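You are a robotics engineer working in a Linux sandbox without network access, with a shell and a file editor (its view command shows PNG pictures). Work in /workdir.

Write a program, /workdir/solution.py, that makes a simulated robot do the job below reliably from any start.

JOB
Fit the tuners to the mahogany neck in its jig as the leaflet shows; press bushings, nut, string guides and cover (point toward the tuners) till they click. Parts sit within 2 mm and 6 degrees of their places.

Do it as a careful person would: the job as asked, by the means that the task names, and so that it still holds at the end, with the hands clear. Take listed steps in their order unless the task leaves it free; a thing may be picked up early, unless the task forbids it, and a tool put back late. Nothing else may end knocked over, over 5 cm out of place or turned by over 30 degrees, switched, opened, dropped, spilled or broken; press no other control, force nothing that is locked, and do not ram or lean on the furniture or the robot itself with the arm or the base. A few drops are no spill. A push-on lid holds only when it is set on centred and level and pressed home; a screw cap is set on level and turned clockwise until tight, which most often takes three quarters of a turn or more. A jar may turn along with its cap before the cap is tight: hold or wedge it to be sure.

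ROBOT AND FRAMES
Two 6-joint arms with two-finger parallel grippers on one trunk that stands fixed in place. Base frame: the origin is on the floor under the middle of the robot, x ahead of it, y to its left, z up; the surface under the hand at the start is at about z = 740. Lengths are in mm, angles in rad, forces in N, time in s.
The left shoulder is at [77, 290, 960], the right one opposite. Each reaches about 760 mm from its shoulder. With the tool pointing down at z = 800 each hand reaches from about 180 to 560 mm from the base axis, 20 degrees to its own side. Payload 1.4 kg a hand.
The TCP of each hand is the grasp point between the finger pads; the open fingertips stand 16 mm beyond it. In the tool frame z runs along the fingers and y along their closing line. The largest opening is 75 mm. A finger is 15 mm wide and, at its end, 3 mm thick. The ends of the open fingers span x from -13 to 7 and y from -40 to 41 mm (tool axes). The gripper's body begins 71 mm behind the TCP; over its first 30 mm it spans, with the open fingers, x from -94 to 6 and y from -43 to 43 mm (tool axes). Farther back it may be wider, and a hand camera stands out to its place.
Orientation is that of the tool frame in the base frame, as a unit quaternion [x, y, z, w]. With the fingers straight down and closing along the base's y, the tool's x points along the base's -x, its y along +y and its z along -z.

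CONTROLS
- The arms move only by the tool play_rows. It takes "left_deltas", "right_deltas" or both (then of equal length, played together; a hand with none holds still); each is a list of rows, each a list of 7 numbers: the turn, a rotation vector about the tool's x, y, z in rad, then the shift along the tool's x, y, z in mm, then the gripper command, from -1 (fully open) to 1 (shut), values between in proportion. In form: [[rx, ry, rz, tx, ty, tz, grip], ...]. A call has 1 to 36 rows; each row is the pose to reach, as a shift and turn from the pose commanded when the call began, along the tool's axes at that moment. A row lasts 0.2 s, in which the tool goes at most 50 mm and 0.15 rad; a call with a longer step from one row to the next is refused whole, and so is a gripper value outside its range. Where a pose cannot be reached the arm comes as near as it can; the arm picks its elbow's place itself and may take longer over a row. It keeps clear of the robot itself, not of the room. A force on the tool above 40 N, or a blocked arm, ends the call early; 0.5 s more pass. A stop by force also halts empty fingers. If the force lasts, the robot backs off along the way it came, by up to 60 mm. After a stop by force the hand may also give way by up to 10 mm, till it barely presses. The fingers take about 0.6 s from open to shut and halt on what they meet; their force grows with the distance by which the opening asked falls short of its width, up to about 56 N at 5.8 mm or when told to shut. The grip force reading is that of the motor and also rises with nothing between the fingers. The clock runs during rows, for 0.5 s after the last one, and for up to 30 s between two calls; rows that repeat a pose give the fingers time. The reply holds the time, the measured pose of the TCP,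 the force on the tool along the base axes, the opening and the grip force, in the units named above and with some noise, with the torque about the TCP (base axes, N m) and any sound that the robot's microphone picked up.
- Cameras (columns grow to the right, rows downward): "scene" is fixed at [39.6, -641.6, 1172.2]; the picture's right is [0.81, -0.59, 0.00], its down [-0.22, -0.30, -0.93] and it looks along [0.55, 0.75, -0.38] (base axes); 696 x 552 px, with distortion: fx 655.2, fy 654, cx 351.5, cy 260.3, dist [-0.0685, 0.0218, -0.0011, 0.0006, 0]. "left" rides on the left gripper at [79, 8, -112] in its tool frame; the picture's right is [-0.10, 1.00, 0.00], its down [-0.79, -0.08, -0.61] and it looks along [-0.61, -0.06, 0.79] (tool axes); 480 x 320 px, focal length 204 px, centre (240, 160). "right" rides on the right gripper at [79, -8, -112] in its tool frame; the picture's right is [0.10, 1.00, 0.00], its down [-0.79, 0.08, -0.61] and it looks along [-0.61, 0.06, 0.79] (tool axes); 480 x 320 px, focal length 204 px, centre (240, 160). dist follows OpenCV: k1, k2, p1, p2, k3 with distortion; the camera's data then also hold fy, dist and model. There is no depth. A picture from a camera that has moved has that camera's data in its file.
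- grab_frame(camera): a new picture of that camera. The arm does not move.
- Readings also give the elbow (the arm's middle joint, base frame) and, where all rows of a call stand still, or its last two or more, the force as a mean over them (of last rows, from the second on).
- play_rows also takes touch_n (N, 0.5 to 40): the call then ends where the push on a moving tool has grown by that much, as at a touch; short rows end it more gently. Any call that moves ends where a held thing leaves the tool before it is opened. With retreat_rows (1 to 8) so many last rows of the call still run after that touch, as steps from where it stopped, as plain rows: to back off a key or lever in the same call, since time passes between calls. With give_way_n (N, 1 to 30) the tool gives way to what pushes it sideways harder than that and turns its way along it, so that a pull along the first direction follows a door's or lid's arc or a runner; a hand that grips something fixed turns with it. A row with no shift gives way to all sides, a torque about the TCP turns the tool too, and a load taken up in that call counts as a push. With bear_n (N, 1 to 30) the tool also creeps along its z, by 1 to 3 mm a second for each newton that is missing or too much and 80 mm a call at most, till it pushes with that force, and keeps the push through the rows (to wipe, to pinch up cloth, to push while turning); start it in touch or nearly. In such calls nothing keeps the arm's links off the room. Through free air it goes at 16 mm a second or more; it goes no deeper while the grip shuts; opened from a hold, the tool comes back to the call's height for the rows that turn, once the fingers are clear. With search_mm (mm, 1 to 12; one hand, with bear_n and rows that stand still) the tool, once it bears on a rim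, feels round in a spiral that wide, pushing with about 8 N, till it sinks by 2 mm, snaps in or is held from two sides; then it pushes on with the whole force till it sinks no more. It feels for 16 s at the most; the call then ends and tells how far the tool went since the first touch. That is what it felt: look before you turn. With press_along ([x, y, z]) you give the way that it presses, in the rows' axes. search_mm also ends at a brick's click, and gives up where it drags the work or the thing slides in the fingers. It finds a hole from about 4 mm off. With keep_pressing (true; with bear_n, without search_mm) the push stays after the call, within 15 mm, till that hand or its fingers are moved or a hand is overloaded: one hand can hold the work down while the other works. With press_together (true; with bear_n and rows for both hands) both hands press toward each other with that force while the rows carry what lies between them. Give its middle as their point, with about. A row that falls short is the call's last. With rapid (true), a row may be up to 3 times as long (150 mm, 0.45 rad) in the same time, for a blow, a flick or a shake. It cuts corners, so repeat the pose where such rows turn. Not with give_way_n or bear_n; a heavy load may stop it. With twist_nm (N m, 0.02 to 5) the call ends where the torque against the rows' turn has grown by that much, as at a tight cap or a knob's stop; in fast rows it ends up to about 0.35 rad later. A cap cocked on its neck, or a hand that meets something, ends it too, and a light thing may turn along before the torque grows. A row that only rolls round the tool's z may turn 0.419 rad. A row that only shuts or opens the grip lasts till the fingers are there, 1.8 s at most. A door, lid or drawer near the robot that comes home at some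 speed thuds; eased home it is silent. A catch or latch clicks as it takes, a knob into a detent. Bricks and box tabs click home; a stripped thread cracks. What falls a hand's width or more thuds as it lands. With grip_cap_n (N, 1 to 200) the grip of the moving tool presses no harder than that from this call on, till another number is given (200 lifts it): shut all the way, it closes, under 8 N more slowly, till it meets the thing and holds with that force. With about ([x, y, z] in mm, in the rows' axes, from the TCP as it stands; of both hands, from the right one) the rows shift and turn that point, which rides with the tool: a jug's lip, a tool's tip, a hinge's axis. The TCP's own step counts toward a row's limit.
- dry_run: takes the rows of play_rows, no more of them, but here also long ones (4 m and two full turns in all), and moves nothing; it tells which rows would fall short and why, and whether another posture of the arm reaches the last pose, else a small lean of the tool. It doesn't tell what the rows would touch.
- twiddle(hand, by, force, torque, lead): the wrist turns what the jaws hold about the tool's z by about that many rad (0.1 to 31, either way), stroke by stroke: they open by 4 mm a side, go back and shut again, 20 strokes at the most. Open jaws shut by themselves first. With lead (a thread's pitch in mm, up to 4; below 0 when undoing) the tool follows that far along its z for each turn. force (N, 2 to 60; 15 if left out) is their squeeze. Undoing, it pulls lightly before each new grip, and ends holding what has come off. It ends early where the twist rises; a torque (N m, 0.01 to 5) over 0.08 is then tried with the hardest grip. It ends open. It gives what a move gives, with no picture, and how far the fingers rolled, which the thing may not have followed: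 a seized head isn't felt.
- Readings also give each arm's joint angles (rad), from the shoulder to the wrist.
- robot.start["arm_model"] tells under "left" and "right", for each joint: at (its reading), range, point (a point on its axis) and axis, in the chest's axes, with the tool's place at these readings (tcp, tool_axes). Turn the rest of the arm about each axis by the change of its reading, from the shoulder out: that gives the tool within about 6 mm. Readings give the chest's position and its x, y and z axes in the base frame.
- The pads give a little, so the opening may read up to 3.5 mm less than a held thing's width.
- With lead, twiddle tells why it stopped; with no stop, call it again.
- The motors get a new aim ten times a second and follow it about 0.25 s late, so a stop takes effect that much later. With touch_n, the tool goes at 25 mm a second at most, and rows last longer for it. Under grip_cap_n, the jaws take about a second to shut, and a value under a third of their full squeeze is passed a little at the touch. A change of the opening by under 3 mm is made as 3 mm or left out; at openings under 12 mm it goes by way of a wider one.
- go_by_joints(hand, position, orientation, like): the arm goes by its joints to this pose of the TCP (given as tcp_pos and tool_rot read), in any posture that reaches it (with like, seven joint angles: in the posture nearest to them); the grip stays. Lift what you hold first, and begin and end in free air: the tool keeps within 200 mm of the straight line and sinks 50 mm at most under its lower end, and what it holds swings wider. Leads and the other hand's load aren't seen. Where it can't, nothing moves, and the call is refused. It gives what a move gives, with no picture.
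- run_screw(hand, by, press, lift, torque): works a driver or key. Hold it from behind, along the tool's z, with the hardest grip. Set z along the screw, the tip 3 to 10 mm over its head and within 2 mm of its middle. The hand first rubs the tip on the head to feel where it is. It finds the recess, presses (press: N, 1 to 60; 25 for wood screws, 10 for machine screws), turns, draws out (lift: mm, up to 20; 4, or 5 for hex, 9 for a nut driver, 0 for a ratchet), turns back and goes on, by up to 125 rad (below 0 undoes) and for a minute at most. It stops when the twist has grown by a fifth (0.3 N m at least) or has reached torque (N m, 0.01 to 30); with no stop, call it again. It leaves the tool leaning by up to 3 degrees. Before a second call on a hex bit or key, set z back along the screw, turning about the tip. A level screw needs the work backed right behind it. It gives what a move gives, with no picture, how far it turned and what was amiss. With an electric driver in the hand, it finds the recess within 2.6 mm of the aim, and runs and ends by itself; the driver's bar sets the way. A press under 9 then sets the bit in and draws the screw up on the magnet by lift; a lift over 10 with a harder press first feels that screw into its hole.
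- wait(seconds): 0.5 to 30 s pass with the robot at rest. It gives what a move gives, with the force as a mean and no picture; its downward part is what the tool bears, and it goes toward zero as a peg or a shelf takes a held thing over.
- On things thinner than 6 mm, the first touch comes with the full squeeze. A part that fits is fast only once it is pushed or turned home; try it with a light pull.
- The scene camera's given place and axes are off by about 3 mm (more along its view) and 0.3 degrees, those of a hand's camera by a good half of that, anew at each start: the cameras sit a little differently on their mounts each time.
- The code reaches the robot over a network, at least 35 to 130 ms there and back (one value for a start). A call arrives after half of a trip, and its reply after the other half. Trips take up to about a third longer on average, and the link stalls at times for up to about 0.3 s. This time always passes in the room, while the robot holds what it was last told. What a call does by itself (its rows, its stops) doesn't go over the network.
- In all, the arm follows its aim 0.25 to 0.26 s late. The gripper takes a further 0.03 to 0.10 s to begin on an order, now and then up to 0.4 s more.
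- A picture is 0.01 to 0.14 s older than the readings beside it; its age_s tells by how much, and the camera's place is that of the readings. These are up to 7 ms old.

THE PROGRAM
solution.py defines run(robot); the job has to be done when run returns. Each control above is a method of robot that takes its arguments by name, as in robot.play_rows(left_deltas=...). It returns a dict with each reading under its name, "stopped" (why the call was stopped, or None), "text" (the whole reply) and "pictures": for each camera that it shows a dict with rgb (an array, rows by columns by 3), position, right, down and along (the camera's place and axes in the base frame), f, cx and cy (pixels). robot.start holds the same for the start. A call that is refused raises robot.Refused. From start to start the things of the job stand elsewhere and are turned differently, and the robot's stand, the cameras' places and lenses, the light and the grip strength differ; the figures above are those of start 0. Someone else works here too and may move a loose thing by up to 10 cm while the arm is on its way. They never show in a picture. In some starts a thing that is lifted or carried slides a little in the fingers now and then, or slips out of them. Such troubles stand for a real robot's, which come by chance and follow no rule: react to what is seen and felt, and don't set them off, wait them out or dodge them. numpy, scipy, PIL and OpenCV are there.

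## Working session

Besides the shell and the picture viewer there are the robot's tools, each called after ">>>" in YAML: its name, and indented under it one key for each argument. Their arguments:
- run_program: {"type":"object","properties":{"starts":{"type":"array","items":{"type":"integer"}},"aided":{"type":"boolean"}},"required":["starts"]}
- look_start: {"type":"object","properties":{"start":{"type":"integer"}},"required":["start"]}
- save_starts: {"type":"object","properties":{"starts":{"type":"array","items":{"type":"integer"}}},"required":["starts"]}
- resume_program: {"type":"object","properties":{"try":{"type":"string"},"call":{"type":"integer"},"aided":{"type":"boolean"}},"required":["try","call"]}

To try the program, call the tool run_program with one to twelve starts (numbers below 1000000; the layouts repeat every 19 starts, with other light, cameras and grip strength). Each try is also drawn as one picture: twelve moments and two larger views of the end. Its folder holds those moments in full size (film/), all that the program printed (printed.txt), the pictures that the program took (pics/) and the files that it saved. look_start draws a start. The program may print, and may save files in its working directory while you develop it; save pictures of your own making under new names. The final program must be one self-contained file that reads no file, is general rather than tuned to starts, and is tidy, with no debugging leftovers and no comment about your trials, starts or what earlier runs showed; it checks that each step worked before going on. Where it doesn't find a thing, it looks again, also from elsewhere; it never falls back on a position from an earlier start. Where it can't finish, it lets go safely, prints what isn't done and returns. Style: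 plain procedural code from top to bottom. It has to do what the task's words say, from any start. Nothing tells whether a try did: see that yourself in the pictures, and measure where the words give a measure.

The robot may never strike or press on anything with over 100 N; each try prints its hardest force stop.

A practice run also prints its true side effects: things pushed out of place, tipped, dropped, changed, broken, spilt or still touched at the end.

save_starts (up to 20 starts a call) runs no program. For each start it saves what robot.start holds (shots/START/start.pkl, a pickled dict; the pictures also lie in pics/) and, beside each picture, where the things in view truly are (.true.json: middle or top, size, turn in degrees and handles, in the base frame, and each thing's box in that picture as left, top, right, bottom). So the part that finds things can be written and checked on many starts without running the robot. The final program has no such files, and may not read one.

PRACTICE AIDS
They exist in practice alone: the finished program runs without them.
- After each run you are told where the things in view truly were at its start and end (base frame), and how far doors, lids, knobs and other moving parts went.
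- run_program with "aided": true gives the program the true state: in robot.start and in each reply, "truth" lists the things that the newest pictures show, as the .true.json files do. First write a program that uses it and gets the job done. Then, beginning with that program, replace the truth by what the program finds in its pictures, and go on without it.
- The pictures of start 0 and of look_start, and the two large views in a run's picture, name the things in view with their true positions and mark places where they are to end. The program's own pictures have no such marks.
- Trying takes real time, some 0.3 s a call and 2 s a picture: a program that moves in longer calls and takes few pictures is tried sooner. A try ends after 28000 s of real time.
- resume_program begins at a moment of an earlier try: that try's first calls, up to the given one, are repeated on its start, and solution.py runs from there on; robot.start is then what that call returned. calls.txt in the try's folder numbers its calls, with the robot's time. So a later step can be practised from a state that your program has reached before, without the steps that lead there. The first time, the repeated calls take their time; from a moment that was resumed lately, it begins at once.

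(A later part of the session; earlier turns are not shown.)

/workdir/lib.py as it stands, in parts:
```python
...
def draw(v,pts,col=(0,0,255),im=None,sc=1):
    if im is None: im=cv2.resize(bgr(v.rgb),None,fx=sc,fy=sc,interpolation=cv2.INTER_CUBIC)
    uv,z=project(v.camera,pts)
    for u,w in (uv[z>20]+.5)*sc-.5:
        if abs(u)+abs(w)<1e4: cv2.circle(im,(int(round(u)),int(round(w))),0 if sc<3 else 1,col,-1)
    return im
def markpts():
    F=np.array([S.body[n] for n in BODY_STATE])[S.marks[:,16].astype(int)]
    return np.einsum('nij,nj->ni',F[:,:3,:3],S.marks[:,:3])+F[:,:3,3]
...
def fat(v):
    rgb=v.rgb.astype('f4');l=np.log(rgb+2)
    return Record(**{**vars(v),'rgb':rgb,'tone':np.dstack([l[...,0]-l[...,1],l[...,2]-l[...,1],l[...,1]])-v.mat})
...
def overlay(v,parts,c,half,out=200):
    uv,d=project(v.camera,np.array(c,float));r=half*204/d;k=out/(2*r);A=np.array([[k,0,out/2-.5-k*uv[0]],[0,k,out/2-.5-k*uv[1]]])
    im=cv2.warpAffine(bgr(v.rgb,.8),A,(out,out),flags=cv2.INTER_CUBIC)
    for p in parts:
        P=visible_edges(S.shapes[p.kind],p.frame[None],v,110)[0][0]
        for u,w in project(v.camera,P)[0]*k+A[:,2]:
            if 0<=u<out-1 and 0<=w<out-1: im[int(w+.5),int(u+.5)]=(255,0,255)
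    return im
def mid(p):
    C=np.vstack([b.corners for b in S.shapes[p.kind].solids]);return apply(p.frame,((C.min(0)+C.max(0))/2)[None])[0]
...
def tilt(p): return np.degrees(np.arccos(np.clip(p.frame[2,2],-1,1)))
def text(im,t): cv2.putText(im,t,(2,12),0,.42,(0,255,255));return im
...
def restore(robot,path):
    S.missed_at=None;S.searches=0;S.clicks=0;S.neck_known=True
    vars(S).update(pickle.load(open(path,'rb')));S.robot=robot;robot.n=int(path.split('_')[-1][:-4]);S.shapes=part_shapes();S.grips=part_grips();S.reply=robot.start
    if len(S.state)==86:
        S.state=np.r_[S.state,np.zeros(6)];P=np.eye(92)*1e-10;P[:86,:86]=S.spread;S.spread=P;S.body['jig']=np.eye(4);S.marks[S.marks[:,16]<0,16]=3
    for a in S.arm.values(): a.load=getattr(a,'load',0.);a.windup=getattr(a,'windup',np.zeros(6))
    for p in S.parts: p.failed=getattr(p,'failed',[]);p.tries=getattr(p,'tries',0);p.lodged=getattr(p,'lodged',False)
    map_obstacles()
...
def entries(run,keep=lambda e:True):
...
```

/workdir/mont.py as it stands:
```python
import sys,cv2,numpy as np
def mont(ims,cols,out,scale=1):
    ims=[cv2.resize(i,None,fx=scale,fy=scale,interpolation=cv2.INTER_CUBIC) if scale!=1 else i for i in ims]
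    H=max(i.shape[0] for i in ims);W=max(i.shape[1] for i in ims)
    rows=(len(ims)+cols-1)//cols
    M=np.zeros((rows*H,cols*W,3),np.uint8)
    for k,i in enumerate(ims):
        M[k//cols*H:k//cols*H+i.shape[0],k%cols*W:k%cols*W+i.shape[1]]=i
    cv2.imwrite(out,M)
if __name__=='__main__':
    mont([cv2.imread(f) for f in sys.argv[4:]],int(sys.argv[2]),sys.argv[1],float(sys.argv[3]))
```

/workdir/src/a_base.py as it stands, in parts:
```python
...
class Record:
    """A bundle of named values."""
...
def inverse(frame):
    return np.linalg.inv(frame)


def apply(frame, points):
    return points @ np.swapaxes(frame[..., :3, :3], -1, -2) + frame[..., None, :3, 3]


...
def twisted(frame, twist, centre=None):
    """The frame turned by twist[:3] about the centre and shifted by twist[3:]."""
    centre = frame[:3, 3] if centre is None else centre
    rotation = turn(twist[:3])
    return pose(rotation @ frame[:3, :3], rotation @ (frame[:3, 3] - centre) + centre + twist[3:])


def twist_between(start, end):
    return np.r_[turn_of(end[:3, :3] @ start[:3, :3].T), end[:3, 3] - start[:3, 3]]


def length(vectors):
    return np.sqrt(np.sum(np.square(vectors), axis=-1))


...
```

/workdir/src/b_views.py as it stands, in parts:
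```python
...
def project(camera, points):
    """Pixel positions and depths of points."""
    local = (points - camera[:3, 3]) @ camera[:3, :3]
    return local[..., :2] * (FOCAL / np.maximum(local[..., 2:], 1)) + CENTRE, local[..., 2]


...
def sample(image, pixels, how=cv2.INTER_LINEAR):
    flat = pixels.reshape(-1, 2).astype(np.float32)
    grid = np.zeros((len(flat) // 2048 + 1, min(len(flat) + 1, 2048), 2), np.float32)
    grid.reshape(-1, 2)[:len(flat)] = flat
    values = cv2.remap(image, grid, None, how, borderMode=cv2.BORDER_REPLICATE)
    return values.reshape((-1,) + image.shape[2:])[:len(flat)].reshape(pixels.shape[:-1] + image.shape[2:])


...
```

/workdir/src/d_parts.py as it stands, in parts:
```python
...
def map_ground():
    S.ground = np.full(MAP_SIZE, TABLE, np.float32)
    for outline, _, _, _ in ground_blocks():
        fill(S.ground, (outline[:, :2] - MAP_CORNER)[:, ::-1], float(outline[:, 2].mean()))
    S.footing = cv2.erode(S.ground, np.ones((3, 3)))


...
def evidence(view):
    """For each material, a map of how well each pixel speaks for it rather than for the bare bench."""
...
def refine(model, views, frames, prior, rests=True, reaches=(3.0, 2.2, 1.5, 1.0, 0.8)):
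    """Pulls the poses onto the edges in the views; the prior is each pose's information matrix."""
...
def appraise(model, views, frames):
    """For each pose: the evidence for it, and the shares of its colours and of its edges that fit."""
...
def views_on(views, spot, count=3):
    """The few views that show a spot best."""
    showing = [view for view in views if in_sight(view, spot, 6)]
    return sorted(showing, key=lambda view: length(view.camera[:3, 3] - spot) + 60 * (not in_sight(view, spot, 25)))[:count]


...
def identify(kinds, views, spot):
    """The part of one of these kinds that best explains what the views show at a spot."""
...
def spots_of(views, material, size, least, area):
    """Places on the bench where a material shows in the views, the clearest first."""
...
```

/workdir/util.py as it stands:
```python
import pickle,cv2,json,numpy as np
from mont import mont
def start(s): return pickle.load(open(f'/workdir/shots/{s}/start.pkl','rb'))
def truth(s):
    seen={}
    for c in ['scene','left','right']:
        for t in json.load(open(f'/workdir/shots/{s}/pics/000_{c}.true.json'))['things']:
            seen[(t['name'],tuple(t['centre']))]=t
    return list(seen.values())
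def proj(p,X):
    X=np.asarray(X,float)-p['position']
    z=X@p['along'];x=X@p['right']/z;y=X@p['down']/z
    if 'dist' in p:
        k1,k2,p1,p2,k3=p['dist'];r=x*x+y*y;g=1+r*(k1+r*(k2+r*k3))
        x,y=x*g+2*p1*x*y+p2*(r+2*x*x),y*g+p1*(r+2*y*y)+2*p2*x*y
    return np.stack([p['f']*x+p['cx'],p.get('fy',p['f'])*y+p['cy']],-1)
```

```bash
cd /workdir && cat > t8.py <<'E'
from lib import *
class R: start=None
def load(run):
    ck=sorted(glob.glob(f'runs/{run}/ck_*.pkl'),key=lambda p:int(p.split('_')[-1][:-4]))[0];restore(R(),ck);del S.robot.n
def held_fit(kind,views,frame,tool,pivot):
    model=S.shapes[kind];hub=apply(frame,np.array([model.weight],float))[0]
    x,y,z=tool[:3,:3].T;a=frame[:3,2]
    modes=np.array([np.r_[y,np.cross(y,hub-pivot)]*0.12,np.r_[a,np.cross(a,hub-frame[:3,3])]*(0.1 if 'tuner' in kind else 0.01),np.r_[0,0,0,x]*1.2,np.r_[0,0,0,z]*1.2])
    prior=inverse(modes.T@modes+np.diag(np.square([.01]*3+[.3]*3)))
    twists=np.vstack([np.zeros(6),modes*1.2,-modes*1.2,modes*.6,-modes*.6])
    frames=refine(model,views,np.array([twisted(frame,t,hub) for t in twists]),prior,False,(2.0,1.4,1.0,0.8))
    frames=np.concatenate([frame[None],frames])
    score,colour,edges=appraise(model,views,frames)
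    k=1+np.argmax(score[1:])
    return Record(kind=kind,frame=frames[k],score=score[k],colour=colour[k],edges=edges[k],s0=score[0],e0=edges[0])
if __name__=='__main__':
  ims=[]
  for run in sys.argv[2:]:
    load(run)
    for e in entries(run,lambda e:e['what']=='held' and sys.argv[1] in e['part'].kind):
        v=fat(e['view']);p=e['part'];S.body=e['body'];map_ground()
        tool=v.camera@S.arm[v.hand].tool_in_camera
        s=held_fit(p.kind,[v],p.frame,tool,(tool@[0,0,11,1])[:3]);t=twist_between(p.frame,s.frame)
        print(run[4:],e['call'],np.r_[t[:3]/DEG,t[3:]].round(1),'score %.0f->%.0f edges %.2f->%.2f'%(s.s0,s.score,s.e0,s.edges))
        if len(ims)<24: ims.append(text(overlay(v,[s],mid(p),S.shapes[p.kind].radius*.8+6,220),'%d'%e['call']))
  mont(ims,6,'v/a.png')
E
python t8.py tuner 045_start0 045_start3 045_start9 045_start2; grep -h 'tap ' runs/045_start0/log.txt | awk '$1<420' | cut -c1-90
```

```text
start0 114 [ 0.5 -0.6 -3.1  0.8  0.1  0.3] score 135->350 edges 0.18->0.43
start0 160 [-0.2 -0.  -2.1 -0.7 -0.4  0.6] score 235->569 edges 0.05->0.40
start0 214 [ 0.9 -1.6 -2.9  2.2  0.6 -0.6] score 16->211 edges 0.19->0.40
start0 295 [ 1.3  1.6  0.5 -0.6 -0.8  0.1] score 175->387 edges 0.16->0.39
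start0 340 [ 0.2  0.1 -0.9  0.6 -0.5  0. ] score 553->701 edges 0.27->0.41
start0 402 [ 1.4 -1.2 -0.8  2.   1.1 -1.7] score 461->602 edges 0.25->0.40
start3 116 [ 0.7 -0.7  3.8  2.3  0.8  0.9] score 109->567 edges 0.11->0.60
start3 237 [ 2.6 -3.1  7.8  1.3  1.2  0.1] score 100->472 edges 0.12->0.30
start3 273 [ 3.1  1.  -0.6 -0.6  1.4  0.5] score 489->805 edges 0.28->0.61
start9 130 [ 0.2 -0.8 -3.1  1.2 -0.1  0.6] score -36->183 edges 0.12->0.40
start9 243 [-0.1 -3.7 -0.2  1.3  0.1 -0.2] score 246->370 edges 0.42->0.54
start9 287 [-1.  -2.1 -6.3  2.1 -0.9 -0.2] score 25->156 edges 0.20->0.38
start2 118 [ -8.2 -14.5   0.9   5.4  -3.3  -0.6] score 254->313 edges 0.29->0.36
119 tap aim=[0. 0. 0.] before=[-0.1 -0.7  0.2] off=[-0.1  0.4  3.9]
165 tap aim=[0. 0. 0.] before=[ 0.2  0.1 -1.7] off=[2.1 1.3 4.1]
169 tap aim=[-0.  0.  0.] before=[0.6 0.1 0.6] off=[3.3 3.3 7.1]
174 tap aim=[ 0.  -0.5  0. ] before=[-0.4 -0.7  0.2] off=[1.9 1.5 4.3]
219 tap aim=[0. 0. 0.] before=[ 0.7 -0.8 -1.4] off=[3.5 1.9 5.9]
224 tap aim=[-0.  0.  0.] before=[-0.8 -0.8 -1.9] off=[-1.   0.5  1.7]
300 tap aim=[0. 0. 0.] before=[-0.2 -0.3 -1.6] off=[1.7 1.3 4.1]
345 tap aim=[0. 0. 0.] before=[ 0.8  0.4 -0.8] off=[1.  1.  5.8]
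350 tap aim=[-0.  0.  0.] before=[0.4 0.8 0.6] off=[3.3 1.6 5.9]
355 tap aim=[ 0.  -0.5  0. ] before=[-0.1  0.  -1.1] off=[2.2 0.9 6.3]
357 tap aim=[0.4 0.6 0. ] before=[-0.4 -0.4  0. ] off=[3.4 1.9 6.2]
362 tap aim=[-0.9 -0.2  0. ] before=[-0.3  0.1  0.8] off=[-0.5  0.8  3.7]
405 tap aim=[0. 0. 0.] before=[-0.3  0.6  0.1] off=[-2.3  0.6  4.5]
```

View /workdir/v/a.png

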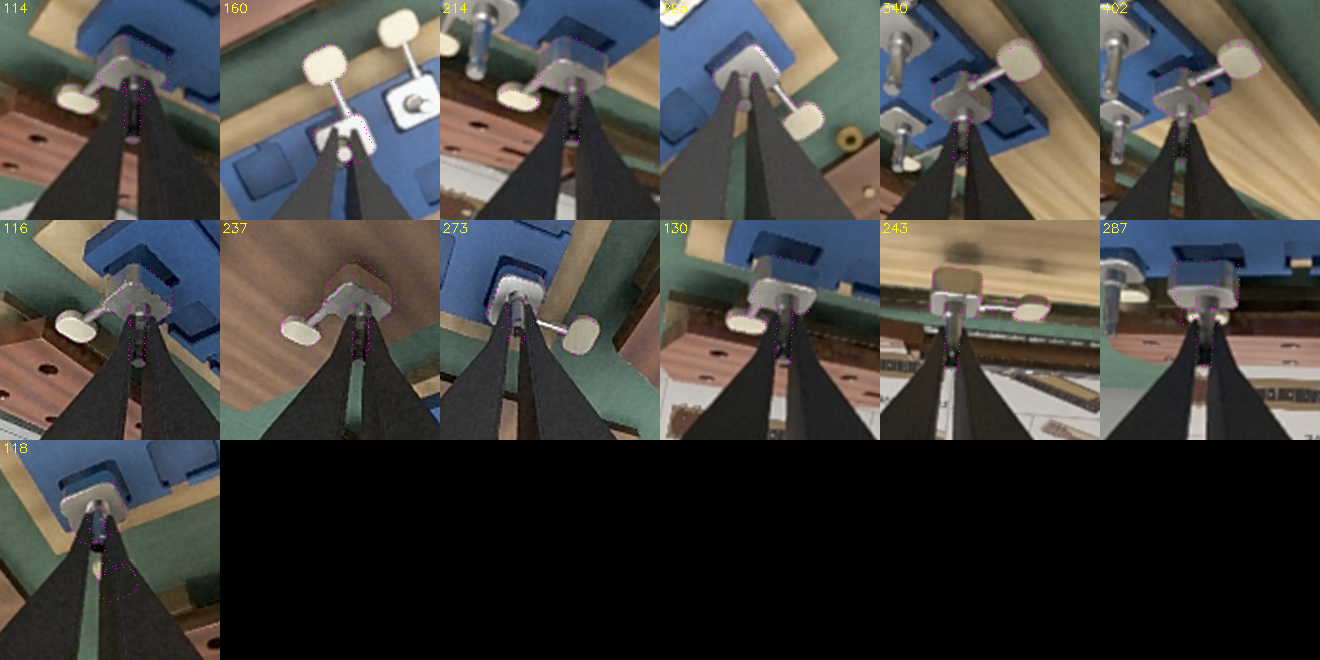

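```bash
cd /workdir && python t8.py bushing 045_start0; grep -h 'tap \|held view\|sink' runs/045_start0/log.txt | awk '$1>1069' | sed 's/view=.*//; s/aim=\[[^]]*\] before=\[[^]]*\]//; s/ tap  off=//' | paste -sd' ' | sed 's/\([0-9]* held\)/\n\1/g' | cut -c1-250
```

```text
start0 1096 [-3.8  6.6 -0.  -0.  -0.1 -0.3] score 67->86 edges 0.40->0.49
start0 1367 [-7.7 -0.   0.1 -0.  -2.  -0.7] score 135->242 edges 0.29->0.70
start0 1616 [-0.7  1.2  0.   0.8  0.5 -1.6] score 23->84 edges 0.22->0.43
start0 1871 [-9.7  0.1  0.1  0.1 -1.   0.1] score 181->205 edges 0.51->0.62
start0 2068 [-7.9 -2.1  0.   0.3 -0.9  0.7] score 228->250 edges 0.41->0.47
start0 2299 [-2.9  5.  -0.  -0.8 -0.3 -1.2] score 152->257 edges 0.18->0.42
start0 2531 [-3.4  5.9  0.  -0.6 -0.3 -1.3] score 129->207 edges 0.17->0.37
start0 2640 [-0.  -0.1  0.   1.2  0.7 -0.8] score 66->70 edges 0.38->0.39
start0 2867 [-1.7  3.  -0.   0.3  0.2 -1.4] score 21->105 edges 0.22->0.50
start0 3137 [-2.5 -4.1 -0.   1.  -0.5 -0.3] score 79->113 edges 0.42->0.55
start0 3390 [ 4.6  0.1 -0.  -0.   1.9 -1.6] score 68->160 edges 0.26->0.66
start0 3648 [ 2.5 -2.6 -0.   0.8  0.7 -0.8] score 33->69 edges 0.26->0.37
start0 3893 [-2.8  4.8 -0.   0.   0.  -0.9] score 33->57 edges 0.27->0.34
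start0 4126 [-0.3  0.6 -0.   0.8  0.5 -0.4] score 58->69 edges 0.34->0.37
start0 4372 [ 2.1 -3.6  0.   0.8  0.5 -1. ] score 16->83 edges 0.20->0.42
start0 4633 [-2.3 -3.8 -0.   0.9 -0.5 -0.2] score 84->121 edges 0.45->0.59

1096 held  1100[2.5 2.3 5.9] 1105[3.7 1.7 6.1] 1110[ 1.1 -0.2  4.2] 1111 sink z=-3.33 
1367 held  1371[-0.4  0.5  1.2] 1372 sink z=1.15 
1616 held  1619[ 1.  -0.3  7.7] 1624[2.1 0.3 6.8] 1629[1.9 0.5 6.8] 1634[1.1 1.4 6.8] 1639[-1.8 -0.2  0.4] 1640 sink z=-1.13 
1871 held  1876[0.5 0.4 6.5] 1879[-0.2  1.   4.3] 1880 sink z=-1.16 
2068 held  2071[-0.   0.1  2.4] 2072 sink z=-1.93 
2299 held  2304[-0.9  0.3  6.3] 2306[0.7 0.3 0.2] 2307 sink z=0.43 
2531 held  2533[ 0.7 -0.4  2. ] 2534 sink z=0.05 
2640 held  2642[0.8 0.5 3.1] 2643 sink z=-0.82 
2867 held  2872[0.8 1.7 7.5] 2877[1.4 1.1 7.3] 2882[1.5 0.4 7. ] 2885[0.9 0.7 6.7] 2890[-1.6 -0.8 -0.3] 2891 sink z=-0.36 
3137 held  3142[ 1.9 -0.6  6.6] 3147[-0.5  0.5  2.7] 3148 sink z=-1.75 
3390 held  3395[-0.9 -0.3 -1.7] 3396 sink z=-2.10 
3648 held  3653[ 1.3 -0.3  6.7] 3658[0.9 1.  6.7] 3663[-0.2  0.1  2.6] 3664 sink z=-0.86 
3893 held  3896[0.5 0.7 7.1] 3901[1.5 1.5 7. ] 3904[-0.9 -0.5  0.4] 3905 sink z=0.31 
4126 held  4130[0.3 0.7 6.6] 4135[1.2 0.5 6.3] 4139[1.4 0.6 6. ] 4144[1.7 2.1 6.4] 4149[-1.2 -0.2  3. ] 4150 sink z=0.68 
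4372 held  4375[0.9 0.5 7.3] 4380[1.8 1.3 6.2] 4385[-0.5 -0.4  0.2] 4386 sink z=0.06 
4633 held  4638[ 1.4 -0.9  7. ] 4642[0.9 0.7 7. ] 4646[ 2.2 -1.4  6.9] 4651[ 0.2 -2.2  6.7] 4656[-1.4  0.8  4.2] 4657 sink z=-0.87
```

View /workdir/v/a.png

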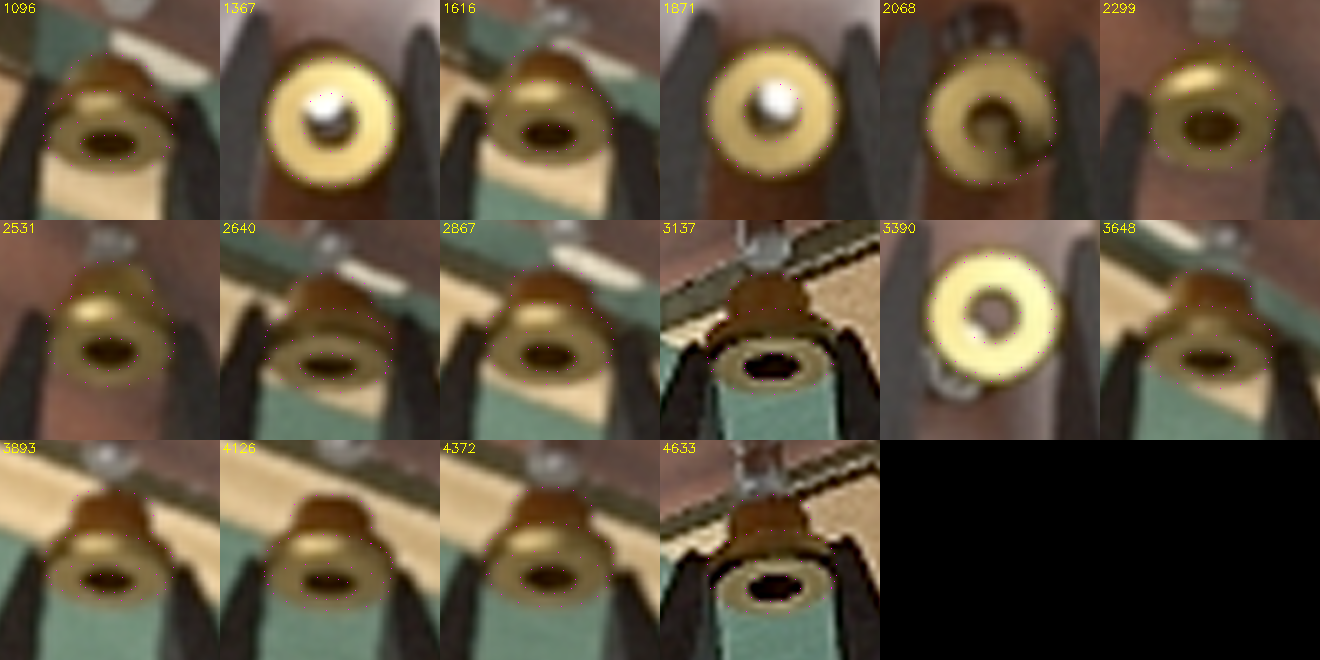

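```bash
cd /workdir && cat > t9.py <<'E'
from t8 import *
load('045_start9');ims=[]
for e in entries('045_start9',lambda e:e['call'] in(258,386) and 'views' in e):
    S.body=e['body'];map_ground();c=np.array([0,118,760.])
    for v in views_on([fat(v) for v in e['views']],c,2):
        m=evidence(v);uv,d=project(v.camera,c);r=45*204/d;out=230;k=out/(2*r);A=np.array([[k,0,out/2-k*uv[0]],[0,k,out/2-k*uv[1]]])
        W=lambda im:cv2.warpAffine(im,A,(out,out),flags=cv2.INTER_NEAREST)
        g=lambda a:np.repeat(np.clip(a*127+128,0,255).astype('u1')[...,None],3,2)
        ims+=[W(bgr(v.rgb)),W(g((v.tone[...,0]-.3)*4)),W(g(v.tone[...,1]*4)),W(g(m[IVORY])),W(g(m[STEEL])),W(g(m[SHADED]))]
        for nm,p in(('button',(6.6,146,761)),('jig',(-30,150,754)),('plate',(-8,112,764))):
            q=project(v.camera,np.array(p,float))[0];print(nm,sample(v.rgb,q[None])[0],sample(v.tone,q[None])[0],end=' ')
        print()
mont(ims,6,'v/a.png')
E
python t9.py
```

```text
button [226.31 213.   180.2 ] [0.31 0.01 0.89] jig [148.81 120.81  80.81] [ 0.46 -0.22  0.33] plate [102.53  97.2   88.88] [0.31 0.08 0.1 ] 
button [254.51 254.07 248.64] [0.22 0.12 0.59] jig [205.11 164.15 113.12] [ 0.44 -0.23  0.16] plate [69.3  60.82 52.22] [ 0.35 -0.01 -0.82] 
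button [255.   254.94 222.85] [0.23 0.01 0.74] jig [223.63 184.23 126.98] [ 0.42 -0.22  0.42] plate [126.   103.19  82.25] [ 0.42 -0.07 -0.15] 
button [219.84 203.84 174.14] [0.33 0.01 0.65] jig [180.81 147.81  99.97] [ 0.45 -0.22  0.34] plate [93.31 89.58 82.34] [ 0.29  0.08 -0.17] 
```

View /workdir/v/a.png

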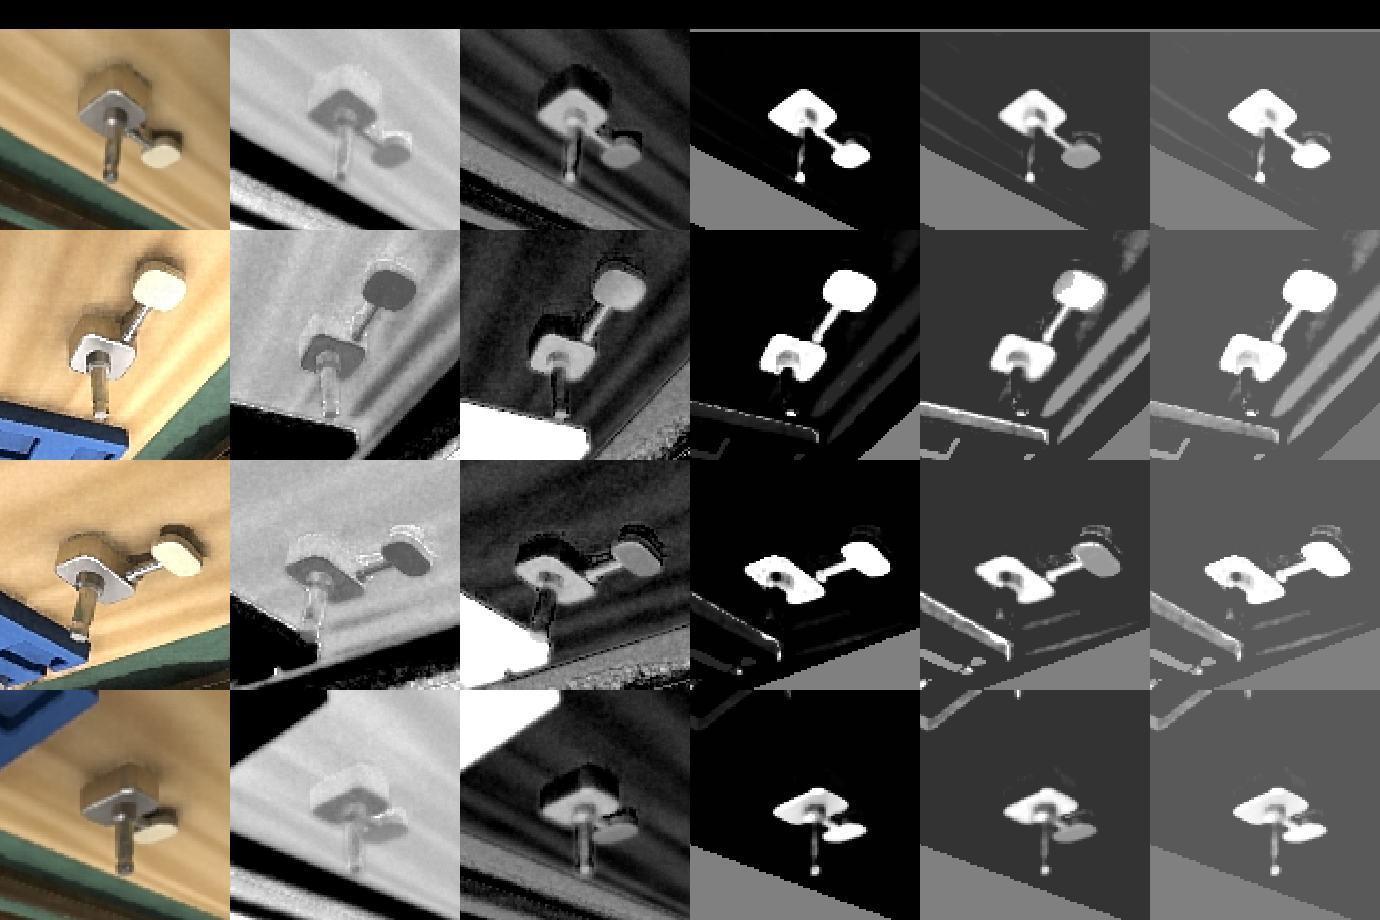

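```bash
cd /workdir && cat > t9.py <<'E'
from t8 import *
for run,call,c in (('045_start9',258,(0,118,760.)),('045_start9',386,(0,118,760.)),('045_start3',297,(143,-150,750.)),('045_start3',85,(143,-150,750.)),('045_start3',85,(143,-211,750.)),('045_start3',393,(143,-150,750.))):
  load(run);c=np.array(c)
  for e in entries(run,lambda e:e['call']==call and 'views' in e):
    S.body=e['body'];map_ground();V=[fat(v) for v in e['views']];print(run,call,c)
    for sp in spots_of(V,IVORY,5,.18,[(c[0]-45,c[0]+45),(c[1]-45,c[1]+45)]):
        sh=views_on(V,sp);print(' spot',sp,[round(length(v.camera[:3,3]-sp)) for v in sh],end=' ')
        for k in('far tuner','near tuner','nut','cover'):
            p=identify([k],sh,sp);print('| %s %.0f c%.2f e%.2f t%.0f'%(k[:4],p.score,p.colour,p.edges,tilt(p)),p.frame[:2,3].round() if 'tun' in k else '',end='')
        print()
E
python t9.py
```

```text
045_start9 258 [  0. 118. 760.]
 spot [  3.  146.5 760. ] [180, 205] | far  1067 c0.53 e0.32 t0 [ -3. 114.]| near 603 c0.44 e0.16 t0 [ -4. 114.]| nut 402 c0.66 e0.14 t0 | cove 143 c0.15 e0.18 t40 
 spot [  3.  113.5 760. ] [188, 199] | far  266 c0.23 e0.14 t0 [  5. 146.]| near 227 c0.30 e0.14 t24 [ -4. 148.]| nut 355 c0.63 e0.13 t0 | cove 336 c0.47 e0.16 t19 
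045_start9 386 [  0. 118. 760.]
 spot [  3. 145. 760.] [188, 231, 244] | far  1266 c0.46 e0.35 t1 [ -5. 114.]| near 936 c0.37 e0.29 t0 [ -6. 114.]| nut 483 c0.60 e0.17 t0 | cove 253 c0.23 e0.19 t17 
 spot [  3. 115. 760.] [206, 209, 251] | far  258 c0.39 e0.14 t104 [  8. 117.]| near 255 c0.38 e0.14 t104 [ -3. 106.]| nut 433 c0.63 e0.12 t0 | cove 326 c0.33 e0.19 t15 
045_start3 297 [ 143. -150.  750.]
 spot [ 122.  -154.5  755. ] [210, 237] | far  646 c0.71 e0.30 t24 [ 142. -149.]| near 611 c0.63 e0.30 t23 [ 143. -152.]| nut 281 c0.62 e0.13 t7 | cove 251 c0.32 e0.21 t16 
 spot [ 149. -141.  746.] [238, 260] | far  226 c0.53 e0.15 t21 [ 127. -159.]| near 222 c0.43 e0.15 t19 [ 127. -161.]| nut 221 c0.70 e0.14 t20 | cove 214 c0.40 e0.25 t31 
045_start3 85 [ 143. -150.  750.]
045_start3 85 [ 143. -211.  750.]
045_start3 393 [ 143. -150.  750.]
 spot [ 132.5 -165.   746. ] [187, 260, 337] | far  -159 c-0.02 e0.09 t104 [ 126. -156.]| near -122 c-0.02 e0.11 t102 [ 110. -142.]| nut 111 c-0.03 e0.24 t90 | cove 99 c-0.02 e0.23 t20 
```

```bash
cd /workdir && cat > t9.py <<'E'
from t8 import *
ims=[]
for run,call,c in (('045_start3',85,(143,-180,750.)),('045_start3',393,(143,-180,750.))):
  load(run);c=np.array(c)
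  for e in entries(run,lambda e:e['call']==call and 'views' in e):
    S.body=e['body'];map_ground();V=[fat(v) for v in e['views']];print([v.matches for v in V])
    for v in views_on(V,c,3):
        im=draw(v,markpts());im=draw(v,np.array([[143,-150,745.],[143,-211,745]]),(255,0,255),im)
        ims.append(text(im,'%d m%d d%d'%(call,v.matches,length(v.camera[:3,3]-c))))
        ims.append(np.repeat(np.clip(evidence(v)[IVORY]*127+128,0,255).astype('u1')[...,None],3,2))
mont(ims[0::2][:3]+ims[1::2][:3]+ims[0::2][3:],3,'v/a.png')
E
python t9.py
```

```text
[390, 343, 321, 240, 142, 88, 142, 246, 263, 83, 90, 131, 323, 291, 184]
[368, 387, 307, 277, 45, 127, 376, 113, 125, 177, 153, 185, 167, 253, 380, 304, 277, 351, 293]
```

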